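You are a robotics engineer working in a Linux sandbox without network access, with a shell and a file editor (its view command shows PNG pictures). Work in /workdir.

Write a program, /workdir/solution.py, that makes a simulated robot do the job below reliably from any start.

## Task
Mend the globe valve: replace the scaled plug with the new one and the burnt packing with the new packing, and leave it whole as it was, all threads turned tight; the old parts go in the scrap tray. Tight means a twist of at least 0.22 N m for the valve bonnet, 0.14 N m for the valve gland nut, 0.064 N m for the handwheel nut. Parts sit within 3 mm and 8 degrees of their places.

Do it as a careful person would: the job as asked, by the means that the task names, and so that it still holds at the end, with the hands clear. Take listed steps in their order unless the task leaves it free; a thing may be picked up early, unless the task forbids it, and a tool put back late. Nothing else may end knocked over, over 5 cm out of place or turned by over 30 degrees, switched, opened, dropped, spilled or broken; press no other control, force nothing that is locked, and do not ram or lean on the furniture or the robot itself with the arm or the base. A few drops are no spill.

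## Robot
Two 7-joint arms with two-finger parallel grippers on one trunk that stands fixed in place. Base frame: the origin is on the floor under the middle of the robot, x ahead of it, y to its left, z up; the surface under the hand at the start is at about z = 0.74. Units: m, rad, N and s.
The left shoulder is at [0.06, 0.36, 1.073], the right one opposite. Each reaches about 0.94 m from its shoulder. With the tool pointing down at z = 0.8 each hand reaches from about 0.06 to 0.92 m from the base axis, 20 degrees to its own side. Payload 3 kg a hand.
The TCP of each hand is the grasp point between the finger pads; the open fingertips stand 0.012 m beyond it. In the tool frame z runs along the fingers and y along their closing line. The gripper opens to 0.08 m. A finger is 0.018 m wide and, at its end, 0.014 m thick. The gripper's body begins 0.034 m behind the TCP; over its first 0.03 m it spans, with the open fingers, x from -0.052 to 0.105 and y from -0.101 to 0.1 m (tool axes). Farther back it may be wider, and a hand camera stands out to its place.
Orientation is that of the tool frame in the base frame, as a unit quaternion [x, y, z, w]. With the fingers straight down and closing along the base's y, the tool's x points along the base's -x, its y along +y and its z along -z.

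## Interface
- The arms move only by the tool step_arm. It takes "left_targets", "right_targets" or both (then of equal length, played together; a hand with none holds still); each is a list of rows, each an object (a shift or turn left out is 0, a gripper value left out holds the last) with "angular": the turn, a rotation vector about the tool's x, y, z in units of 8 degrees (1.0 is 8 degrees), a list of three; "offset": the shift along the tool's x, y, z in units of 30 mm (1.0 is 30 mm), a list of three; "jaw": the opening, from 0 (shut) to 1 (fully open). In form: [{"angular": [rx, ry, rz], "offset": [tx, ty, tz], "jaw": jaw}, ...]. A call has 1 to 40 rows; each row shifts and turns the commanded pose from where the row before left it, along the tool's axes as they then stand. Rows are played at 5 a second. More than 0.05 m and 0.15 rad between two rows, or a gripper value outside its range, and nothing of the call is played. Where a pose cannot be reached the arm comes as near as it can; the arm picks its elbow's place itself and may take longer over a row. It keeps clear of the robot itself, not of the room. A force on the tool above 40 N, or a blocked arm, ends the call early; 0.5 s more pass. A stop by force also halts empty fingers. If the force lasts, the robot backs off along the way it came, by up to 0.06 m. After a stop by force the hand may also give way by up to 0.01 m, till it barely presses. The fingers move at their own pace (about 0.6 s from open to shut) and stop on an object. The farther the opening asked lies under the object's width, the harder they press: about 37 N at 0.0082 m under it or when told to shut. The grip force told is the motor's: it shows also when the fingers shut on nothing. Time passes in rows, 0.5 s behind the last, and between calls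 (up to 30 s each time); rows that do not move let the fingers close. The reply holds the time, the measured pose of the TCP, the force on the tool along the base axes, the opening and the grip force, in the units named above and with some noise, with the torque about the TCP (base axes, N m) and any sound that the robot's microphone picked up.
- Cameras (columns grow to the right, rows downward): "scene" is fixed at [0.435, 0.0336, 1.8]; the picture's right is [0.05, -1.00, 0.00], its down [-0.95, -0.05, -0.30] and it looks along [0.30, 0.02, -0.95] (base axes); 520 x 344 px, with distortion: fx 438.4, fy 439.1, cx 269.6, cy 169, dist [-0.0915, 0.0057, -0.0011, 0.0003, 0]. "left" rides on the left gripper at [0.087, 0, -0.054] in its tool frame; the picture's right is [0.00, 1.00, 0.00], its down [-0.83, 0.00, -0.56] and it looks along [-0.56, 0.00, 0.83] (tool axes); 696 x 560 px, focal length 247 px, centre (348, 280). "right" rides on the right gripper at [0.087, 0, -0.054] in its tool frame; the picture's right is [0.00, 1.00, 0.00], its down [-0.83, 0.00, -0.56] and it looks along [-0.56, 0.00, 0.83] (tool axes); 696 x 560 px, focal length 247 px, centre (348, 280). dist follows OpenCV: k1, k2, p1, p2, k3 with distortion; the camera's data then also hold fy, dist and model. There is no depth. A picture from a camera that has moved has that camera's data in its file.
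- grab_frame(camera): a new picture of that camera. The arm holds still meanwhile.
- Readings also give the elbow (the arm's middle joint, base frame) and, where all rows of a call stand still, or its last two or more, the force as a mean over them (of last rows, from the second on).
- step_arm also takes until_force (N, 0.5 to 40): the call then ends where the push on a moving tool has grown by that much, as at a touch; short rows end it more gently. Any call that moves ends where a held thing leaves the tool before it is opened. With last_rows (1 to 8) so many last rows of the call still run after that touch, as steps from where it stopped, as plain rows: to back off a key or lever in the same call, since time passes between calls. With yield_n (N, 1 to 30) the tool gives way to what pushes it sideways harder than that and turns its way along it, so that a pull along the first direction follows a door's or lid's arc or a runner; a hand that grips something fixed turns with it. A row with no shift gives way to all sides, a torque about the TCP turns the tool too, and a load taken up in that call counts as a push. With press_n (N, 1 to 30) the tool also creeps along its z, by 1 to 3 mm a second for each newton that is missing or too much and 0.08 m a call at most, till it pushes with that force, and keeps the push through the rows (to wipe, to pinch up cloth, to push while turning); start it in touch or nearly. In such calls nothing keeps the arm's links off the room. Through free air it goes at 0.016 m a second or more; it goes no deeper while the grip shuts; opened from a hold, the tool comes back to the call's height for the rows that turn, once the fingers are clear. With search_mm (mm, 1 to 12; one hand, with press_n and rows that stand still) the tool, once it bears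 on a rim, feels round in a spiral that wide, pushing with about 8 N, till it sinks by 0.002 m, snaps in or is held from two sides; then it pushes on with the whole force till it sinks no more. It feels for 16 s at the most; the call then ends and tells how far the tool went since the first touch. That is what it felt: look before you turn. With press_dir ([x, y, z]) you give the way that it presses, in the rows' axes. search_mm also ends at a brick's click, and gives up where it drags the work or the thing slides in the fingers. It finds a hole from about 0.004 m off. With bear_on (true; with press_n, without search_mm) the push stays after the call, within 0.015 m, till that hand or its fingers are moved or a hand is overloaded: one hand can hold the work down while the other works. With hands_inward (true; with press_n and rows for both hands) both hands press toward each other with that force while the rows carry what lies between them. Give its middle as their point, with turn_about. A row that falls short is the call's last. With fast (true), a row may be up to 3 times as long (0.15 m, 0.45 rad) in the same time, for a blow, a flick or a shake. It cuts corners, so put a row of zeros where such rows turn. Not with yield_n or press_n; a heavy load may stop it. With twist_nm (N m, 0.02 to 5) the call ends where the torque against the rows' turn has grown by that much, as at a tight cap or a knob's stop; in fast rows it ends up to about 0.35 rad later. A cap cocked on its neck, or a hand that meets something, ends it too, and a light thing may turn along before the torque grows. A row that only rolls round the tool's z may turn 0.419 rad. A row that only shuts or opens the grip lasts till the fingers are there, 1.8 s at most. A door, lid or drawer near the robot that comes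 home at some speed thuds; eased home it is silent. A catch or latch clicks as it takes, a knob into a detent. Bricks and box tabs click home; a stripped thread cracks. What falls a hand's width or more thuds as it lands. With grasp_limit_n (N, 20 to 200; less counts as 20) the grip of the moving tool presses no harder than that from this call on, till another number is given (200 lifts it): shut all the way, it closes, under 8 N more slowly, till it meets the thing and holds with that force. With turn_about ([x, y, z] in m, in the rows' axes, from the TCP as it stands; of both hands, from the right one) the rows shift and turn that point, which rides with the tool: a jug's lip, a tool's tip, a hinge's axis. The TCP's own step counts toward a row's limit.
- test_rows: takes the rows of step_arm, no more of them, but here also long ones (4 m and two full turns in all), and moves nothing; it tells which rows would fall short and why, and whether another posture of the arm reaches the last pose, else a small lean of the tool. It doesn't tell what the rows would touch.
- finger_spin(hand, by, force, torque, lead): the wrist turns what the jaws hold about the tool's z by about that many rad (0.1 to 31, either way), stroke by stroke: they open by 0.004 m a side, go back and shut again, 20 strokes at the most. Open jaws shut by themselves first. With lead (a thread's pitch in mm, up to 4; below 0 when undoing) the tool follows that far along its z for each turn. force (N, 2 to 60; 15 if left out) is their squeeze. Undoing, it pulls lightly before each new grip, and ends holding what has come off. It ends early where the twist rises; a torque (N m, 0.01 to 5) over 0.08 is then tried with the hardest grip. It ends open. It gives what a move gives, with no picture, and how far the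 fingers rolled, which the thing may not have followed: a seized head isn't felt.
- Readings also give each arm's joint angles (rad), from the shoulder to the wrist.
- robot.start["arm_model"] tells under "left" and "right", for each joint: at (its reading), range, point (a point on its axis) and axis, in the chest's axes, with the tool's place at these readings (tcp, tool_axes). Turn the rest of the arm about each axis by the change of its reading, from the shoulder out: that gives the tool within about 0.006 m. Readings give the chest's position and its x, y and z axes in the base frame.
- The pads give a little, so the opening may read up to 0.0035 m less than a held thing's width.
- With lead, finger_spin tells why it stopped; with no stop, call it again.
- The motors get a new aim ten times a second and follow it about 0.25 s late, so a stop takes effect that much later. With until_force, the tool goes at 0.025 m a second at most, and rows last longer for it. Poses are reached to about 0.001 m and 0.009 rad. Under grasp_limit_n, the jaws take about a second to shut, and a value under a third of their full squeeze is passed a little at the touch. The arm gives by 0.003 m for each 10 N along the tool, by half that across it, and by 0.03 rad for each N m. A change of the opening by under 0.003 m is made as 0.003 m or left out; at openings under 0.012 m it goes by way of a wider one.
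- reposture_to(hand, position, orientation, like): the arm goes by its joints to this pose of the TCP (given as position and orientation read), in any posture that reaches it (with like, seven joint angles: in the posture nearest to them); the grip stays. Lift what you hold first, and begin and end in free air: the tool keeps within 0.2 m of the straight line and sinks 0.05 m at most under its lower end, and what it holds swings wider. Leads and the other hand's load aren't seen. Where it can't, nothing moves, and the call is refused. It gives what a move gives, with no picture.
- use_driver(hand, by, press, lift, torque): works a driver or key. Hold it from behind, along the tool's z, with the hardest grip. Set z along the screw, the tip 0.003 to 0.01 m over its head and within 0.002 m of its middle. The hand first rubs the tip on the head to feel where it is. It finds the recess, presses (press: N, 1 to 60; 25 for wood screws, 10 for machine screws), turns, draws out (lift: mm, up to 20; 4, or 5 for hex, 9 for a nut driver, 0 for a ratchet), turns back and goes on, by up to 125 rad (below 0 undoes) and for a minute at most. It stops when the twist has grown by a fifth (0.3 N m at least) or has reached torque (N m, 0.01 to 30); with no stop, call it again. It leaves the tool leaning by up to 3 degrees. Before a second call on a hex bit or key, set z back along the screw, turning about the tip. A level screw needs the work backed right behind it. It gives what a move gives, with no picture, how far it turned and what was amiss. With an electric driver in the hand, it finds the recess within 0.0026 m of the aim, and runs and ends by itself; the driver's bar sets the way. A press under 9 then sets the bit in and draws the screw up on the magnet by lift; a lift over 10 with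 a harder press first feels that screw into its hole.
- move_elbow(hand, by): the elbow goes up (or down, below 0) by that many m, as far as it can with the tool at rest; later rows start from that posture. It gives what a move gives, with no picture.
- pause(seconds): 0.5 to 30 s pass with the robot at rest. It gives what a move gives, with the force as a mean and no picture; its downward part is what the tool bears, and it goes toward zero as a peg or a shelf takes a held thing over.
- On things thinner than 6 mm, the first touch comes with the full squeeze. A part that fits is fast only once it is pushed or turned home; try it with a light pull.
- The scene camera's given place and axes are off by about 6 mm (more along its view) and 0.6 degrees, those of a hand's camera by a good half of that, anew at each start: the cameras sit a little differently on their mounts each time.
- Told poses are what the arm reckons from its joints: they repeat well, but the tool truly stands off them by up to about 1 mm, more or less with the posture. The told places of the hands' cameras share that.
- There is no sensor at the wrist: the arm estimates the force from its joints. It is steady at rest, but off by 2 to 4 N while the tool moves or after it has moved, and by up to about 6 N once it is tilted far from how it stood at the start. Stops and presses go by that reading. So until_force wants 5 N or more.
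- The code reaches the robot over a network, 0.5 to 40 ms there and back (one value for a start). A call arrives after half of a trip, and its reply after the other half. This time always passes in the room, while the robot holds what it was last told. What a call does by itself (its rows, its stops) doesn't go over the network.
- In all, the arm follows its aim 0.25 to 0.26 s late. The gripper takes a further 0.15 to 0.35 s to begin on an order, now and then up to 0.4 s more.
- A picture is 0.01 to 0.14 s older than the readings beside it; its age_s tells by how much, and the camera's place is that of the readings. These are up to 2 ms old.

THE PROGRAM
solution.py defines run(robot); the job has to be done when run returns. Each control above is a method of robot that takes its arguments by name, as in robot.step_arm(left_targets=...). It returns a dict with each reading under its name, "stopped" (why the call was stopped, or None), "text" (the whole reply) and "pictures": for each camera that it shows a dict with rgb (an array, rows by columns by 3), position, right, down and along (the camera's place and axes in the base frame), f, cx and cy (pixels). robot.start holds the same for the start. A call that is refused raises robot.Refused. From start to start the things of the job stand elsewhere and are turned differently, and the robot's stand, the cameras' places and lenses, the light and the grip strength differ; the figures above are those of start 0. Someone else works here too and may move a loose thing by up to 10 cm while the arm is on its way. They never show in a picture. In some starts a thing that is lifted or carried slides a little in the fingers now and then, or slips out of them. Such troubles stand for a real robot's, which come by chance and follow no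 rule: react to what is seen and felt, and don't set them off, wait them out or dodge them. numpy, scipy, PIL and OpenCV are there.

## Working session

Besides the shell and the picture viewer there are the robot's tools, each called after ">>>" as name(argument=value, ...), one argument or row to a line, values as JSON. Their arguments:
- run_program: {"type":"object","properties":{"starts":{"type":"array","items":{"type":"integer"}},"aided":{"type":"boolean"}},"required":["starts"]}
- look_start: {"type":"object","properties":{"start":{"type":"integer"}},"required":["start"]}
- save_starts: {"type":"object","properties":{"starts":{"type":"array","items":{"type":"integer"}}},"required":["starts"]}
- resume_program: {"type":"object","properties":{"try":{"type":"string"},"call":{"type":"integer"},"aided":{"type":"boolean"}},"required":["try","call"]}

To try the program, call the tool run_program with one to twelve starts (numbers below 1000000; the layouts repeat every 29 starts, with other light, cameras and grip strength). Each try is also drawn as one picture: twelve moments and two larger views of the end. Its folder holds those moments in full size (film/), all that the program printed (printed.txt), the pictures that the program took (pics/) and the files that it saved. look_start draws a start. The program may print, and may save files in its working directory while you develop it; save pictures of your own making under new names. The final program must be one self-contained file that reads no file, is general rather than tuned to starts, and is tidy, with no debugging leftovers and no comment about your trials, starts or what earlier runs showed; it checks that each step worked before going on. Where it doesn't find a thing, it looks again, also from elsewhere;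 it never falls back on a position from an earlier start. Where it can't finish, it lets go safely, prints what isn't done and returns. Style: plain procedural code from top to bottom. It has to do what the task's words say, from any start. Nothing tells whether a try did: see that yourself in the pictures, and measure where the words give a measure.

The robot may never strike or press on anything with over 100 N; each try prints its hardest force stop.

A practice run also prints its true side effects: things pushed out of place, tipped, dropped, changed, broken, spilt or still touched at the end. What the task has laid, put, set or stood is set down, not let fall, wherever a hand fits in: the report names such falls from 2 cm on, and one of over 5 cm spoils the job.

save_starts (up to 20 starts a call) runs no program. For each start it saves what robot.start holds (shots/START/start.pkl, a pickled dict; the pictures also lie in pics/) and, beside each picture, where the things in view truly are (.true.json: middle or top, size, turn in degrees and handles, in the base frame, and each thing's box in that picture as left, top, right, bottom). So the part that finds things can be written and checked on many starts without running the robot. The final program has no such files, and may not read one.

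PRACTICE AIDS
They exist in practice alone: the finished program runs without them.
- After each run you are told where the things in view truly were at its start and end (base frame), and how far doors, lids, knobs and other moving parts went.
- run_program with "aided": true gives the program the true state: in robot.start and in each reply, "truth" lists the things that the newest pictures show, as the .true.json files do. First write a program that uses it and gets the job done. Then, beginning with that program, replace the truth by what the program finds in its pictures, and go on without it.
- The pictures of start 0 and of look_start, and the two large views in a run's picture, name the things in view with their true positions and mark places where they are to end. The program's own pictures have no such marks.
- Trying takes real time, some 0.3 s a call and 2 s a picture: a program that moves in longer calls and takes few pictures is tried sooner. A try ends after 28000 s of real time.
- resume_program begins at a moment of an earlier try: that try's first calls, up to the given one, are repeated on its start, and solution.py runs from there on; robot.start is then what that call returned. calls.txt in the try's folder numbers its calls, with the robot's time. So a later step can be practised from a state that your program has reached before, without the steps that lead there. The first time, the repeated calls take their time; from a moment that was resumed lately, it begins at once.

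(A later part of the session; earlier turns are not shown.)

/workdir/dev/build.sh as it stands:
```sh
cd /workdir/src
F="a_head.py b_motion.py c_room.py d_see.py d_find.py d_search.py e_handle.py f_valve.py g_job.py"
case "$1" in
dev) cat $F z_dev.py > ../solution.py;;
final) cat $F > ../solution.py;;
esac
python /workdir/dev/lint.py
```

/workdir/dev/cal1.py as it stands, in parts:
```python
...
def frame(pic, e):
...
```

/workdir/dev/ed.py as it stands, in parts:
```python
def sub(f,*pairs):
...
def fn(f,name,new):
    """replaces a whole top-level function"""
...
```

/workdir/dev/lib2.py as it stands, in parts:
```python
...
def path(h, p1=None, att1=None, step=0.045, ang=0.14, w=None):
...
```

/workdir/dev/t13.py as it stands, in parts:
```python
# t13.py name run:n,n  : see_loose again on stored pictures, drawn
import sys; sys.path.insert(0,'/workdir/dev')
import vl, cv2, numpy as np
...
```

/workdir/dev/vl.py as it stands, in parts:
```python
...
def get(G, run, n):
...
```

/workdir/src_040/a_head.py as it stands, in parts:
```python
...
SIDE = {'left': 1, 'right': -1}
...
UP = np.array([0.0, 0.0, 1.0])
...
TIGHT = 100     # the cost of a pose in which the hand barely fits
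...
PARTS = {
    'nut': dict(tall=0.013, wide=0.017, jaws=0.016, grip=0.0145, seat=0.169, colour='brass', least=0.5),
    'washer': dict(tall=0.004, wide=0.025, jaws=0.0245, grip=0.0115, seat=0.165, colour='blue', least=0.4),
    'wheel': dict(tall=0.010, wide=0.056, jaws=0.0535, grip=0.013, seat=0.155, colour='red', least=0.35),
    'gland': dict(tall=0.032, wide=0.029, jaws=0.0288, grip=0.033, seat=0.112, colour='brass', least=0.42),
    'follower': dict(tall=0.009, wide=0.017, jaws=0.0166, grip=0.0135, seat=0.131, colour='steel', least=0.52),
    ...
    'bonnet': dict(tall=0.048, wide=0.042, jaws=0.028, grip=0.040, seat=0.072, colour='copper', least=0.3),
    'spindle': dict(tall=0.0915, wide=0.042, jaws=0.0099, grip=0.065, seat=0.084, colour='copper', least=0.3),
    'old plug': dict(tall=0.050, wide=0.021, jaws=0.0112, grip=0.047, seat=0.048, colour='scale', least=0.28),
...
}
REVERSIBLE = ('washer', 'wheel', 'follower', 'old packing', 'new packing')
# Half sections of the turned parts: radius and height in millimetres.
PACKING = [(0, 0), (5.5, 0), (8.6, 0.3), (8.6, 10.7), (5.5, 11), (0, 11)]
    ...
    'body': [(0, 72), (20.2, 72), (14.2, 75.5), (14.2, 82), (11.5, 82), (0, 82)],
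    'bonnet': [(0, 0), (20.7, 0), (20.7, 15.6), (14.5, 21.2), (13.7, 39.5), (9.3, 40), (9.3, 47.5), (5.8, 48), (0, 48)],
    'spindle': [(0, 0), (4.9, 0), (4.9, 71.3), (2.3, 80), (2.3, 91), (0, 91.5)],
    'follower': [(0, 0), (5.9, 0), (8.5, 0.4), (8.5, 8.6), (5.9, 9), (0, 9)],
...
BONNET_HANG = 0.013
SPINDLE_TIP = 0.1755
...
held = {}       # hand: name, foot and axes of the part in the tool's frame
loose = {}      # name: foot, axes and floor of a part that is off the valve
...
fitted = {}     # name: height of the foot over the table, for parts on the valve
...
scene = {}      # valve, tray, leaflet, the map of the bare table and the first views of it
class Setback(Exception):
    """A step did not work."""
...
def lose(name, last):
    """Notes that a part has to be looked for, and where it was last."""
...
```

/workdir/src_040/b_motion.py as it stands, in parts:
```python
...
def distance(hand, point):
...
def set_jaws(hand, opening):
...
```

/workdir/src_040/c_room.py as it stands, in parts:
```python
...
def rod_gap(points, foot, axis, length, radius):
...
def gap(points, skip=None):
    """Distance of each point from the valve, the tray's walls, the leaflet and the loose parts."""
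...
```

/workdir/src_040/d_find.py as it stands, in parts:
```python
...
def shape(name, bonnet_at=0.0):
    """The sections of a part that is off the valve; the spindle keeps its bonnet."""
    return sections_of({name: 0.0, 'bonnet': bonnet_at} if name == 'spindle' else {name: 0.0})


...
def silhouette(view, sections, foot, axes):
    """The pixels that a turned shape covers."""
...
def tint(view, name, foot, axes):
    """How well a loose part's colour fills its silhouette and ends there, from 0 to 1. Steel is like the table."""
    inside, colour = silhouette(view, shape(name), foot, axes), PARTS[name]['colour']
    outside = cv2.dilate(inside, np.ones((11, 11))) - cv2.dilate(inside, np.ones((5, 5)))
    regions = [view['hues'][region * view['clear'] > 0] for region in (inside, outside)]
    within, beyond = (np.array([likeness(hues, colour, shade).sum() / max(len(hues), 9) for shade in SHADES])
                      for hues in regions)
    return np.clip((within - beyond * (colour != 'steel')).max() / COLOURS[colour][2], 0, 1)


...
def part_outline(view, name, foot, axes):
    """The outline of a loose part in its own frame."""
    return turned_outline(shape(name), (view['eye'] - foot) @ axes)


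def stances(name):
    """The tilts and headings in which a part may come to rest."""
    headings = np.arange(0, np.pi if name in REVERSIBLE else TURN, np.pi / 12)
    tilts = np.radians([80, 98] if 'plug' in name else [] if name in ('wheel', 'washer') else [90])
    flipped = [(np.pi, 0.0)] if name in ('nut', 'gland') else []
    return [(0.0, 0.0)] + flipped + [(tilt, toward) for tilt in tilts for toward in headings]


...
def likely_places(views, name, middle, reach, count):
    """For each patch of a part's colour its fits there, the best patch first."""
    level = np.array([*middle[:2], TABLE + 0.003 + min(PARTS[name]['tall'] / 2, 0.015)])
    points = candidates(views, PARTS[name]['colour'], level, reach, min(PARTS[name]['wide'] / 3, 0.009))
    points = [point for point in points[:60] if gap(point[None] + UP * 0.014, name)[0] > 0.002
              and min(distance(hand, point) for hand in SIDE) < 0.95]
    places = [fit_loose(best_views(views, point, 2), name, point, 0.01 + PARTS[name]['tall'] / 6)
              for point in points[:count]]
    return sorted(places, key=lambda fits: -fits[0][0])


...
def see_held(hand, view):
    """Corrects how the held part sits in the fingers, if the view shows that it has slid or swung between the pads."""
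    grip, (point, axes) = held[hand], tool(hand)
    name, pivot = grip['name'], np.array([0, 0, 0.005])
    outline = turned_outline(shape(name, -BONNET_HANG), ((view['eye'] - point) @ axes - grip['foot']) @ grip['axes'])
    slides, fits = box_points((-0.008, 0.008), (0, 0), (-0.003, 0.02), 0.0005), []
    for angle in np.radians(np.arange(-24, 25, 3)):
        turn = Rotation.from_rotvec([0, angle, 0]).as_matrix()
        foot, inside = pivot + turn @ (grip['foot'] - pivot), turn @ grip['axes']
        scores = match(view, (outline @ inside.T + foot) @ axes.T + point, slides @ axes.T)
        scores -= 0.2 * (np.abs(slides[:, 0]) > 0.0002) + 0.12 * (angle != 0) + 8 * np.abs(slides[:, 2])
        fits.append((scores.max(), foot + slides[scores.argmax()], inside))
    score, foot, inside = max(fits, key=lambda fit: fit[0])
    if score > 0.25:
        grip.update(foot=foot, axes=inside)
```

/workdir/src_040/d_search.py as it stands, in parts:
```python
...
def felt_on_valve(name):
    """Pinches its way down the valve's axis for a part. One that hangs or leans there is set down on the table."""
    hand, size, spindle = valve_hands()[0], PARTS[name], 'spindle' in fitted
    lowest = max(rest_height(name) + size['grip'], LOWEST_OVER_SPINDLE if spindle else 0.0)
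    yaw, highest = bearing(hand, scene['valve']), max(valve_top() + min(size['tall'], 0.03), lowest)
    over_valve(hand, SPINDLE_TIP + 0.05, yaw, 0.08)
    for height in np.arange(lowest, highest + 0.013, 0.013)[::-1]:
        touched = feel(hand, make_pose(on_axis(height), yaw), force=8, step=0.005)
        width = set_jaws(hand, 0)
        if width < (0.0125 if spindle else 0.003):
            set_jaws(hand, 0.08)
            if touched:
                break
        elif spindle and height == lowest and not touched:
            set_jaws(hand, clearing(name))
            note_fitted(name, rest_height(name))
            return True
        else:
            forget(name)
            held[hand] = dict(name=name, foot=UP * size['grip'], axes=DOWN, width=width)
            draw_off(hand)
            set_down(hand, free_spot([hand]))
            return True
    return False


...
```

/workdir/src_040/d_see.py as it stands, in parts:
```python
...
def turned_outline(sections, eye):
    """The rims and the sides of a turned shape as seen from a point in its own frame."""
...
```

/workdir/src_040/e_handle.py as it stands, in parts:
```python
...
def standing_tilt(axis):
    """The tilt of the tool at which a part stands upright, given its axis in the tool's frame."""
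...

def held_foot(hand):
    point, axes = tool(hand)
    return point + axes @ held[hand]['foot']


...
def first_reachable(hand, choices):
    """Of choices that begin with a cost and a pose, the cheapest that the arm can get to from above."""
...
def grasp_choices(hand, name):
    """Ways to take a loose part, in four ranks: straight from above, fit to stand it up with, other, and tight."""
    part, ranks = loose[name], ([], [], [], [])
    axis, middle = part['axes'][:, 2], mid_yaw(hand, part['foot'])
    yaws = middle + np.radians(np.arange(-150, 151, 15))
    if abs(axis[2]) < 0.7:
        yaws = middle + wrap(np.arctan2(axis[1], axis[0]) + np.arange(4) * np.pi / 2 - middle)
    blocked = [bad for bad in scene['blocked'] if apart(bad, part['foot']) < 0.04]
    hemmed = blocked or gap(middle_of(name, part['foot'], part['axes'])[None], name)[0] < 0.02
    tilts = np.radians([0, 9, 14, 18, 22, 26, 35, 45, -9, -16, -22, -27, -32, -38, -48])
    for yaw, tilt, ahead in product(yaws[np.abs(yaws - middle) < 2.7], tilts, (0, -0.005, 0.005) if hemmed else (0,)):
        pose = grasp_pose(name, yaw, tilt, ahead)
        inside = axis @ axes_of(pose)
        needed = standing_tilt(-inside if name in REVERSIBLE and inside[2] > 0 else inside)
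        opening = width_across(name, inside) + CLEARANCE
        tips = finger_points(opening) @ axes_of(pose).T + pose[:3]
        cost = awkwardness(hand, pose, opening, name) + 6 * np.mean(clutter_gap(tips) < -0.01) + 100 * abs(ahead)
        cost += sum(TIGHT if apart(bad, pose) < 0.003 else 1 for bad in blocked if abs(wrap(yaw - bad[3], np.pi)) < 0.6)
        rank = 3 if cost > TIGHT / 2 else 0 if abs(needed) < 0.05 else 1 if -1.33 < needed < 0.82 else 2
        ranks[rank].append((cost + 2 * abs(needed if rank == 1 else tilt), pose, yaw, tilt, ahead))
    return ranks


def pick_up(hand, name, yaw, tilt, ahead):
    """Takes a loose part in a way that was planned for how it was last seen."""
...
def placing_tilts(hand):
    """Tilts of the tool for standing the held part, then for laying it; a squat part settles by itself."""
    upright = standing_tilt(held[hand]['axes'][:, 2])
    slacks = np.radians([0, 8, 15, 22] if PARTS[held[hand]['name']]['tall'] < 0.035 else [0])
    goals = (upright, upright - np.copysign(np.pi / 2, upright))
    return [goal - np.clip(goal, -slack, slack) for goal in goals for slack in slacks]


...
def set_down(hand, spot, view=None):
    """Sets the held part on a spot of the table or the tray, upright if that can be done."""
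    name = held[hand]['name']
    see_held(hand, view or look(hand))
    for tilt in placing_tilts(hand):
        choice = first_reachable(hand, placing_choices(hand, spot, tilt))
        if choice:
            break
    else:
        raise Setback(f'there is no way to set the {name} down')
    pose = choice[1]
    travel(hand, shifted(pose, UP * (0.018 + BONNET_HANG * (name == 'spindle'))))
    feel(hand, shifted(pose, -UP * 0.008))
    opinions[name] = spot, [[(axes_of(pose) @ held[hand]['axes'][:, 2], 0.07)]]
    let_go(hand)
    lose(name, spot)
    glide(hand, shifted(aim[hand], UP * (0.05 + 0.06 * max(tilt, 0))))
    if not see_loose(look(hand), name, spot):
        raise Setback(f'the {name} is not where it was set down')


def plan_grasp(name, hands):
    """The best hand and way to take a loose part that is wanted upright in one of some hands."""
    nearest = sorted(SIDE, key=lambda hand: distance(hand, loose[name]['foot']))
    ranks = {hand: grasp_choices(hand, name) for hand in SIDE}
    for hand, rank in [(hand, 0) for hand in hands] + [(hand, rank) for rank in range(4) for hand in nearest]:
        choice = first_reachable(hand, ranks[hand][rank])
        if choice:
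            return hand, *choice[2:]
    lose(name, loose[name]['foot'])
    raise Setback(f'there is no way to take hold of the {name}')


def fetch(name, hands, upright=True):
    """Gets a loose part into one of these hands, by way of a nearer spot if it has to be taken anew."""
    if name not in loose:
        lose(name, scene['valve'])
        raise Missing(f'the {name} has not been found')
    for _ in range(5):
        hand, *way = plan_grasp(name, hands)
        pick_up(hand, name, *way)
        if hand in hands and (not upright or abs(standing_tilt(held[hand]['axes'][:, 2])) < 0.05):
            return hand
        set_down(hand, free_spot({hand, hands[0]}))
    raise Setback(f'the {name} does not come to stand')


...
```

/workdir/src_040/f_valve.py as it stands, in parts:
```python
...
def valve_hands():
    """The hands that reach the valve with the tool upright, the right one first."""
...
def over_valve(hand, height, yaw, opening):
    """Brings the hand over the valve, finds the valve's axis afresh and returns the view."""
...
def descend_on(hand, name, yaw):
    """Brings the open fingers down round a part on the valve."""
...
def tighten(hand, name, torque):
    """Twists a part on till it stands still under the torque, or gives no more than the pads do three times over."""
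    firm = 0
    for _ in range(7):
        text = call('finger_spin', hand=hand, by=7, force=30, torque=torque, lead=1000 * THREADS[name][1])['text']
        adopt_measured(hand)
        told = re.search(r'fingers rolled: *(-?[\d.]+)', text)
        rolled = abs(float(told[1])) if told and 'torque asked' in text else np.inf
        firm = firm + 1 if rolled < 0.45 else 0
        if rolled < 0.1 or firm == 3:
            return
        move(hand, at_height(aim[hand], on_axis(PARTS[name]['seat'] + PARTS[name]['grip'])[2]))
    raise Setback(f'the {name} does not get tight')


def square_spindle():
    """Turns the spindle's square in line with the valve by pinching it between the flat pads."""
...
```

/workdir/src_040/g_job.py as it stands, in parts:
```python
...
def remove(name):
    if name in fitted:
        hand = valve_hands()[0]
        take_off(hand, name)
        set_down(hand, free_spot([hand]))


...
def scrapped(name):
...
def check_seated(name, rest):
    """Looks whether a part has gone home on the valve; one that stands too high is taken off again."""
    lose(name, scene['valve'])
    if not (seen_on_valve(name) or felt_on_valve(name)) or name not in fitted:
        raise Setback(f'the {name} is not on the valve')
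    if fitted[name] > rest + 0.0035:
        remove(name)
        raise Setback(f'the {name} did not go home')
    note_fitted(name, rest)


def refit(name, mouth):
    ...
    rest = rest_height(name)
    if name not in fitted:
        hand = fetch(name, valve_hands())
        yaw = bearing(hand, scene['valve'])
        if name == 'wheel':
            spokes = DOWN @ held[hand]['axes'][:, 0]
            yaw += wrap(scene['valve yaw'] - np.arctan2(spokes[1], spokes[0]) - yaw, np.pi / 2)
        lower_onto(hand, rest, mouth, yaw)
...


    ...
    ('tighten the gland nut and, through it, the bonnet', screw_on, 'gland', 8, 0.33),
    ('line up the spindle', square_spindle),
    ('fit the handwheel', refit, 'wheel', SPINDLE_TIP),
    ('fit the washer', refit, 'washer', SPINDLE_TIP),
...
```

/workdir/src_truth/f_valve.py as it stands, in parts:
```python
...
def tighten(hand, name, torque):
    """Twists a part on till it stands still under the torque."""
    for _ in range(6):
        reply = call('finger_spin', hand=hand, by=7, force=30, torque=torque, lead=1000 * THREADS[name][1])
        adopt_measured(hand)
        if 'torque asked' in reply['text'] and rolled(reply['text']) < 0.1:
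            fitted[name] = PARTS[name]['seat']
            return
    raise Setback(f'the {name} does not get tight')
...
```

View /workdir/pics/m.png

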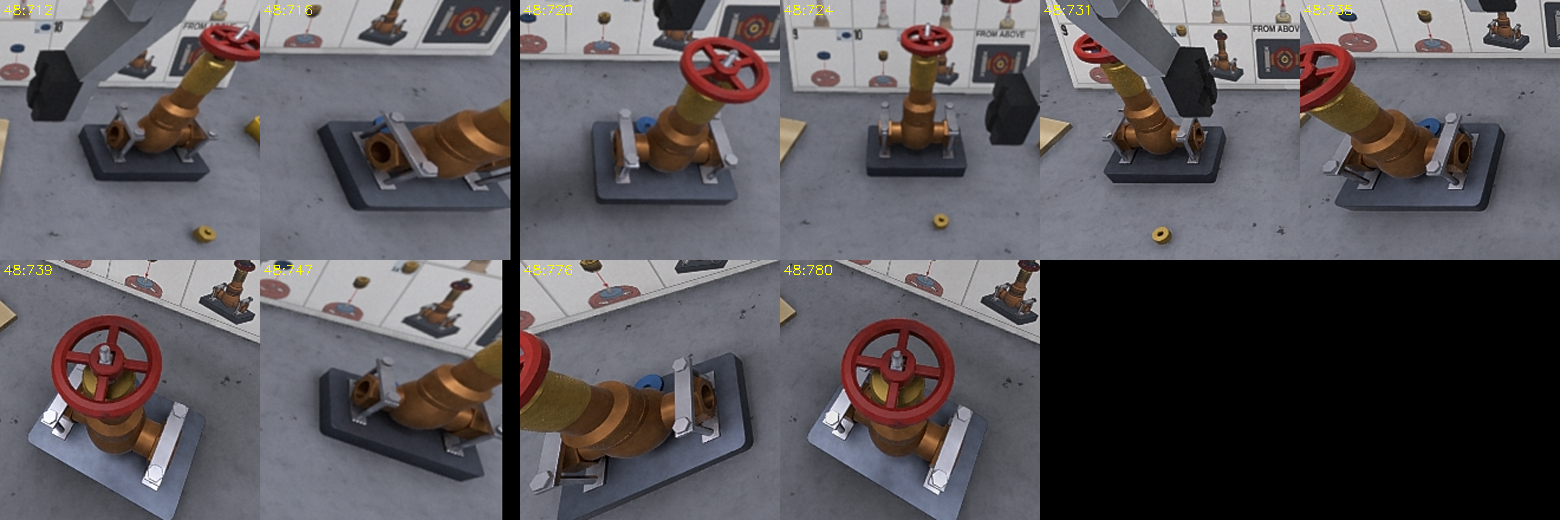

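```bash
cd /workdir; cat > /tmp/e1.py <<'EOF'
import sys; sys.path.insert(0,'/workdir/dev')
from ed import sub, fn
sub('a_head.py',
 ("'spindle': dict(tall=0.0915, wide=0.042, jaws=0.0099,", "'spindle': dict(tall=0.0915, wide=0.042, jaws=0.0085,"),
 ("REVERSIBLE = ('washer', 'wheel', 'follower', 'old packing', 'new packing')\n",
  "REVERSIBLE = ('washer', 'wheel', 'follower', 'old packing', 'new packing')\n"
  "# The tilts, in degrees, at which parts can lie that do not simply lie level.\n"
  "LYING = {'old plug': (80, 98), 'new plug': (80, 98), 'spindle': (102,), 'wheel': (), 'washer': ()}\n"),
 ("    'bonnet': [(0, 0), (20.7, 0), (20.7, 15.6), (14.5, 21.2), (13.7, 39.5), (9.3, 40), (9.3, 47.5), (5.8, 48), (0, 48)],\n",
  "    'bonnet': [(0, 0), (15.7, 0), (20.7, 0), (20.7, 15.6), (14.5, 21.2), (13.7, 39.5), (9.3, 40), (9.3, 47.5),\n"
  "               (5.8, 48), (0, 48)],\n"))
sub('d_find.py',
 ('''    """The sections of a part that is off the valve; the spindle keeps its bonnet."""''',
  '''    """The sections of a part that is off the valve. The spindle slides in its bonnet, which comes last."""'''),
 ("inside, colour = silhouette(view, shape(name), foot, axes), PARTS[name]['colour']",
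  "inside, colour = silhouette(view, shape(name)[-1:], foot, axes), PARTS[name]['colour']"),
 ('''    """The outline of a loose part in its own frame."""
    return turned_outline(shape(name), (view['eye'] - foot) @ axes)''',
  '''    """The outline of a loose part in its own frame; for the spindle, that of its bonnet."""
    return turned_outline(shape(name)[-1:], (view['eye'] - foot) @ axes)'''),
 ("""    tilts = np.radians([80, 98] if 'plug' in name else [] if name in ('wheel', 'washer') else [90])\n""",
  """    tilts = np.radians(LYING.get(name, [90]))\n"""),
 ("""    outline = turned_outline(shape(name, -BONNET_HANG), ((view['eye'] - point) @ axes - grip['foot']) @ grip['axes'])
""", """    upright = (axes @ grip['axes'])[2, 2] > 0.7
    eye = ((view['eye'] - point) @ axes - grip['foot']) @ grip['axes']
    outline, limit = turned_outline(shape(name, -BONNET_HANG * upright), eye), 24 if upright else 39
"""),
 ("np.radians(np.arange(-24, 25, 3))", "np.radians(np.arange(-limit, limit + 1, 3))"),
 ("gap(point[None] + UP * 0.014, name)[0] > 0.002", "gap(point[None] + UP * 0.016, name)[0] > 0.002"))
sub('d_search.py',
 ("""    over_valve(hand, SPINDLE_TIP + 0.05, yaw, 0.08)
""", """    opening = 0.045 if 'wheel' in fitted else 0.08
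    over_valve(hand, SPINDLE_TIP + 0.05, yaw, opening)
"""),
 ("""        if width < (0.0125 if spindle else 0.003):
            set_jaws(hand, 0.08)
""", """        if width < (0.75 * size['jaws'] if spindle else 0.003):
            set_jaws(hand, opening)
"""))
sub('e_handle.py',
 ("""        rank = 3 if cost > TIGHT / 2 else 0 if abs(needed) < 0.05 else 1 if -1.33 < needed < 0.82 else 2
        ranks[rank].append((cost + 2 * abs(needed if rank == 1 else tilt), pose, yaw, tilt, ahead))
""", """        rank = 0 if abs(needed) < 0.05 else 1 if (-1.45 if name == 'spindle' else -1.33) < needed < 0.82 else 2
        placing = tilt if rank == 0 else needed if rank == 1 else laying_tilt(needed)
        ranks[3 if cost > TIGHT / 2 else rank].append((cost + 2 * abs(placing), pose, yaw, tilt, ahead))
"""),
 ("""def held_foot(hand):""", '''def laying_tilt(standing):
    """The tilt of the tool at which a part lies, given that at which it stands."""
    return standing - np.copysign(np.pi / 2, standing)


def held_foot(hand):'''),
 ('''    """Tilts of the tool for standing the held part, then for laying it; a squat part settles by itself."""''',
  '''    """Tilts of the tool for standing the held part, for laying it, and none; a squat part settles by itself."""'''),
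 ("""    goals = (upright, upright - np.copysign(np.pi / 2, upright))
    return [goal - np.clip(goal, -slack, slack) for goal in goals for slack in slacks]
""", """    return [goal - np.clip(goal, -slack, slack) for goal in (upright, laying_tilt(upright)) for slack in slacks] + [0.0]
"""),
 ("(0.018 + BONNET_HANG * (name == 'spindle'))", "(0.018 + BONNET_HANG * (name == 'spindle') * (1 + (abs(tilt) > 0.3)))"),
)
fn('e_handle.py','plan_grasp','''
def plan_grasp(name, hands, last_rank):
    """The best hand and way, up to a rank, to take a loose part that is wanted upright in one of some hands."""
    nearest = sorted(SIDE, key=lambda hand: distance(hand, loose[name]['foot']))
    ranks = {hand: grasp_choices(hand, name) for hand in SIDE}
    for rank, hand in [(0, hand) for hand in hands] + list(product(range(last_rank + 1), nearest)):
        choice = first_reachable(hand, ranks[hand][rank])
        if choice:
            return hand, name, *choice[2:]
    return None


def plan_step(name, hands):
    """A way to take a loose part or, if it is hemmed in, to take another one from beside it."""
    foot, axis = loose[name]['foot'], loose[name]['axes'][:, 2]
    beside = [other for other, part in loose.items() if other != name and not scrapped(other)
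              and rod_gap(part['foot'][None], foot, axis, PARTS[name]['tall'], PARTS[other]['wide'] / 2)[0] < 0.03]
    for which, last_rank in [(name, 2), *((other, 2) for other in beside), (name, 3)]:
        way = plan_grasp(which, hands, last_rank)
        if way:
            return way
    lose(name, foot)
    raise Setback(f'there is no way to take hold of the {name}')
''')
sub('e_handle.py',
 ("""    for _ in range(5):
        hand, *way = plan_grasp(name, hands)
        pick_up(hand, name, *way)
        if hand in hands and (not upright or abs(standing_tilt(held[hand]['axes'][:, 2])) < 0.05):
            return hand
""", """    for _ in range(6):
        hand, taken, *way = plan_step(name, hands)
        pick_up(hand, taken, *way)
        if taken == name and hand in hands and (not upright or abs(standing_tilt(held[hand]['axes'][:, 2])) < 0.05):
            return hand
"""))
sub('f_valve.py',
 ("""    firm = 0
    for _ in range(7):
""", """    if abs(set_jaws(hand, 0) - PARTS[name]['jaws']) > 0.004:
        lose(name, scene['valve'])
        raise Setback(f'the fingers are not on the {name}')
    firm = 0
    for _ in range(16):
"""))
sub('g_job.py',
 ("""    if name not in fitted:
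        hand = fetch(name, valve_hands())
""", """    if name not in fitted:
        if name == 'wheel':
            square_spindle()
        hand = fetch(name, valve_hands())
"""),
 ("    ('line up the spindle', square_spindle),\n", ""),
 ("""    if name in fitted:
        descend_on(hand, name, mid_yaw""", """    if name in fitted:
        fitted[name] = seat
        descend_on(hand, name, mid_yaw"""),
 ("rest + 0.0035", "rest + 0.004"))
EOF
python /tmp/e1.py && sh dev/build.sh dev; OMP_NUM_THREADS=1 python dev/t13.py spindle 040_start47:467,475,518,580,634,697 040_start52:504,511,552 040_start56:461,470,499,536,570,750 040_start58:552,561,646 | cut -c1-200
```

```text
unused {'time', 'os'}
lines 1838 long []
040_start47 467 0.71 [(0.71, 103, 175), (0.7, 103, 175), (0.65, 103, 175), (0.2, 101, 156), (0.15, 103, 135)] true 102 -97.0 [ 4.82 -1.92  0.96]
040_start47 475 0.72 [(0.72, 103, 175), (0.71, 103, 175), (0.65, 103, 175), (0.2, 101, 146), (0.15, 102, 134)] true 102 -98.0 [ 5.54 -2.11  1.96]
040_start47 518 0.74 [(0.74, 103, 174), (0.73, 103, 174), (0.29, 91, 170), (0.23, 103, 267), (0.19, 102, 152)] true 102 -96.0 [ 1.28 -1.54  0.96]
040_start47 580 0.57 [(0.57, 103, 174), (0.57, 103, 174), (0.56, 103, 174), (0.55, 103, 173), (0.36, 105, 315)] true 102 -102.0 [ 3.   -0.05  0.96]
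040_start47 634 0.47 [(0.47, 104, 174), (0.47, 104, 173), (0.47, 104, 173), (0.46, 104, 174), (0.29, 92, 81)] true 103 -101.0 [-4.62  0.63  0.36]
040_start47 697 0.45 [(0.45, 106, 169), (0.45, 106, 169), (0.45, 106, 169), (0.44, 106, 169), (0.24, 105, 27)] true 101 -105.0 [-13.79   2.79   0.73]
040_start52 504 0.67 [(0.67, 104, 182), (0.58, 102, 181), (0.37, 102, 192), (0.35, 103, 194), (0.28, 100, 298)] true 101 -94.0 [-4.99 -0.87  0.88]
040_start52 511 0.63 [(0.63, 104, 181), (0.63, 103, 181), (0.36, 104, 192), (0.36, 104, 192), (0.35, 107, 19)] true 101 -94.0 [-7.74 -0.05  0.23]
040_start52 552 0.57 [(0.57, 103, 174), (0.57, 103, 174), (0.49, 106, 174), (0.48, 106, 174), (0.34, 103, 185)] true 100 -100.0 [-8.75  1.59 -0.04]
040_start56 461 0.76 [(0.76, 104, 89), (0.69, 104, 91), (0.15, 102, 75), (0.11, 103, 0), (0.1, 101, 43)] true 104 -3.0 [0.31 5.63 0.68]
040_start56 470 0.51 [(0.51, 103, 91), (0.51, 103, 91), (0.34, 113, 81), (0.29, 89, 100), (0.26, 103, 316)] true 104 -3.0 [-1.59  6.97  0.15]
040_start56 499 0.75 [(0.75, 104, 89), (0.72, 104, 90), (0.15, 103, 75), (0.11, 103, 1), (0.11, 101, 43)] true 104 -3.0 [-0.11  5.66  0.74]
040_start56 536 0.54 [(0.54, 104, 92), (0.54, 104, 92), (0.51, 104, 93), (0.51, 104, 93), (0.25, 108, 333)] true 103 -9.0 [-2.13  7.28  0.27]
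040_start56 570 0.69 [(0.69, 104, 85), (0.24, 101, 76), (0.17, 100, 106), (0.06, 109, 176), (0.06, 103, 357)] true 102 -26.0 [0.77 6.21 0.92]
040_start56 750 0.64 [(0.64, 105, 90), (0.62, 104, 89), (0.34, 103, 98), (0.23, 102, 213), (0.22, 101, 223)] true 104 -139.0 [0.05 6.57 1.31]
040_start58 552 0.73 [(0.73, 103, 165), (0.35, 103, 156), (0.18, 106, 268), (0.13, 101, 288), (0.12, 99, 196)] true 100 -101.0 [-15.53   2.9   -2.03]
040_start58 561 0.72 [(0.72, 103, 165), (0.7, 103, 165), (0.66, 105, 160), (0.19, 107, 268), (0.15, 99, 286)] true 100 -101.0 [-10.31   1.78  -0.96]
040_start58 646 0.66 [(0.66, 104, 171), (0.65, 104, 171), (0.3, 98, 156), (0.25, 88, 90), (0.19, 104, 190)] true 101 -98.0 [-10.74   0.25   0.31]
```

View /workdir/pics/m.png

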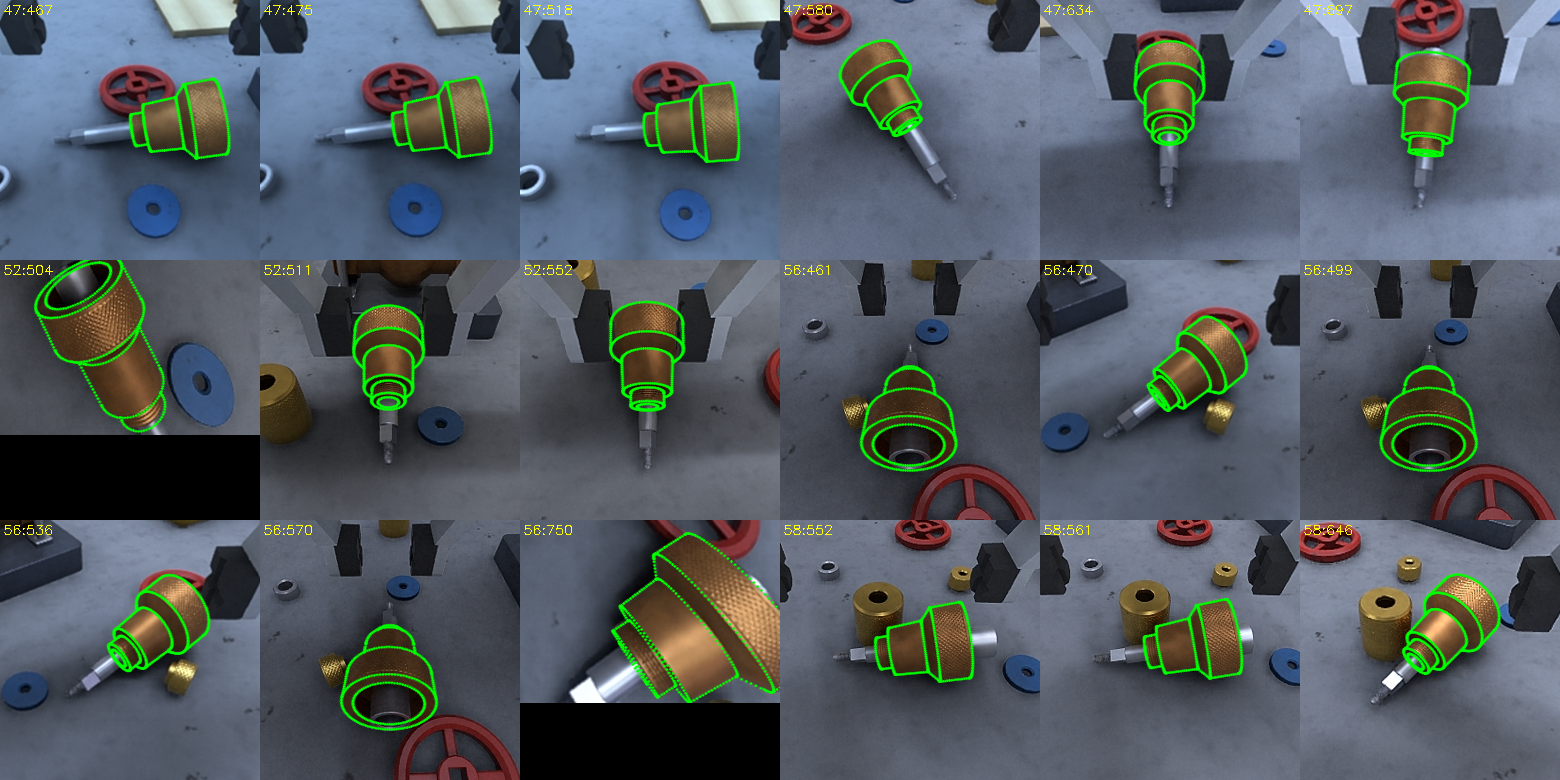

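```bash
cd /workdir; OMP_NUM_THREADS=1 timeout 500 python dev/t14.py spindle 2>&1 | tail -8 | cut -c1-250; echo '{"extra":"drop.py","p":0.5,"most":1}' > dev/cfg.json; sh dev/build.sh dev
```

```text
('spindle', 'lying') {'place': 10, 'miss': 1, 'stance': 1} score 
('spindle', 'up') {'ok': 16} score [0.62 0.68 0.72]
ok 16 of 28 36 s
unused {'os', 'time'}
lines 1838 long []
```

```bash
cd /workdir; cat dev/t16.py | head -20; python dev/t16.py spindle miss,stance 6 | cut -c1-200
```

```text
# t16.py name[,name] result[,result] [max] : draws the failures of t14
import sys,pickle; sys.path.insert(0,'/workdir/dev')
import vl, numpy as np
G=vl.solution(); R=pickle.load(open('/workdir/dev/t14.pkl','rb')); ds={(i[0],i[1]):i[3] for i in pickle.load(open('/workdir/dev/ds.pkl','rb'))}
R=[r for r in R if r[2] in sys.argv[1].split(',') and r[4] in sys.argv[2].split(',')]
M=int(sys.argv[3]) if len(sys.argv)>3 else 14
R=R[::-(-len(R)//M)]; ims=[];lab=[]
for run,n,name,cls,res,s,h in R:
    d,v=vl.get(G,run,n); vl.bare(G,run); t=ds[run,n]; c=np.array(t['centre']); G['loose'].pop(name,None); G['opinions'].clear()
    s=G['see_loose'](v,name,c+[*np.random.default_rng(n).uniform(-0.006,0.006,2),0])
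    u,w=G['project'](v,c).clip(0,[695,559]).astype(int); r=int(0.8*G['PARTS'][name]['wide' if G['PARTS'][name]['tall']<0.03 else 'tall']*v['focal']/np.linalg.norm(v['eye']-c))+6
    P=[np.array([[u,w]])]
    if s:
        p=G['loose'][name]; P=[G['project'](v,G['part_outline'](v,name,p['foot'],p['axes'])[::2]@p['axes'].T+p['foot'])]
    ims.append(vl.draw(v,P,[max(u-r,0),max(w-r,0),u+r,w+r],sc=110/r)); lab.append(f"{run[1:3]}_{run[9:]}:{n} {s:.2f} t{t['tilt']:.0f} y{t['yaw']:.0f} h{h}")
vl.sheet(ims,min(7,len(ims)),labels=lab)
```

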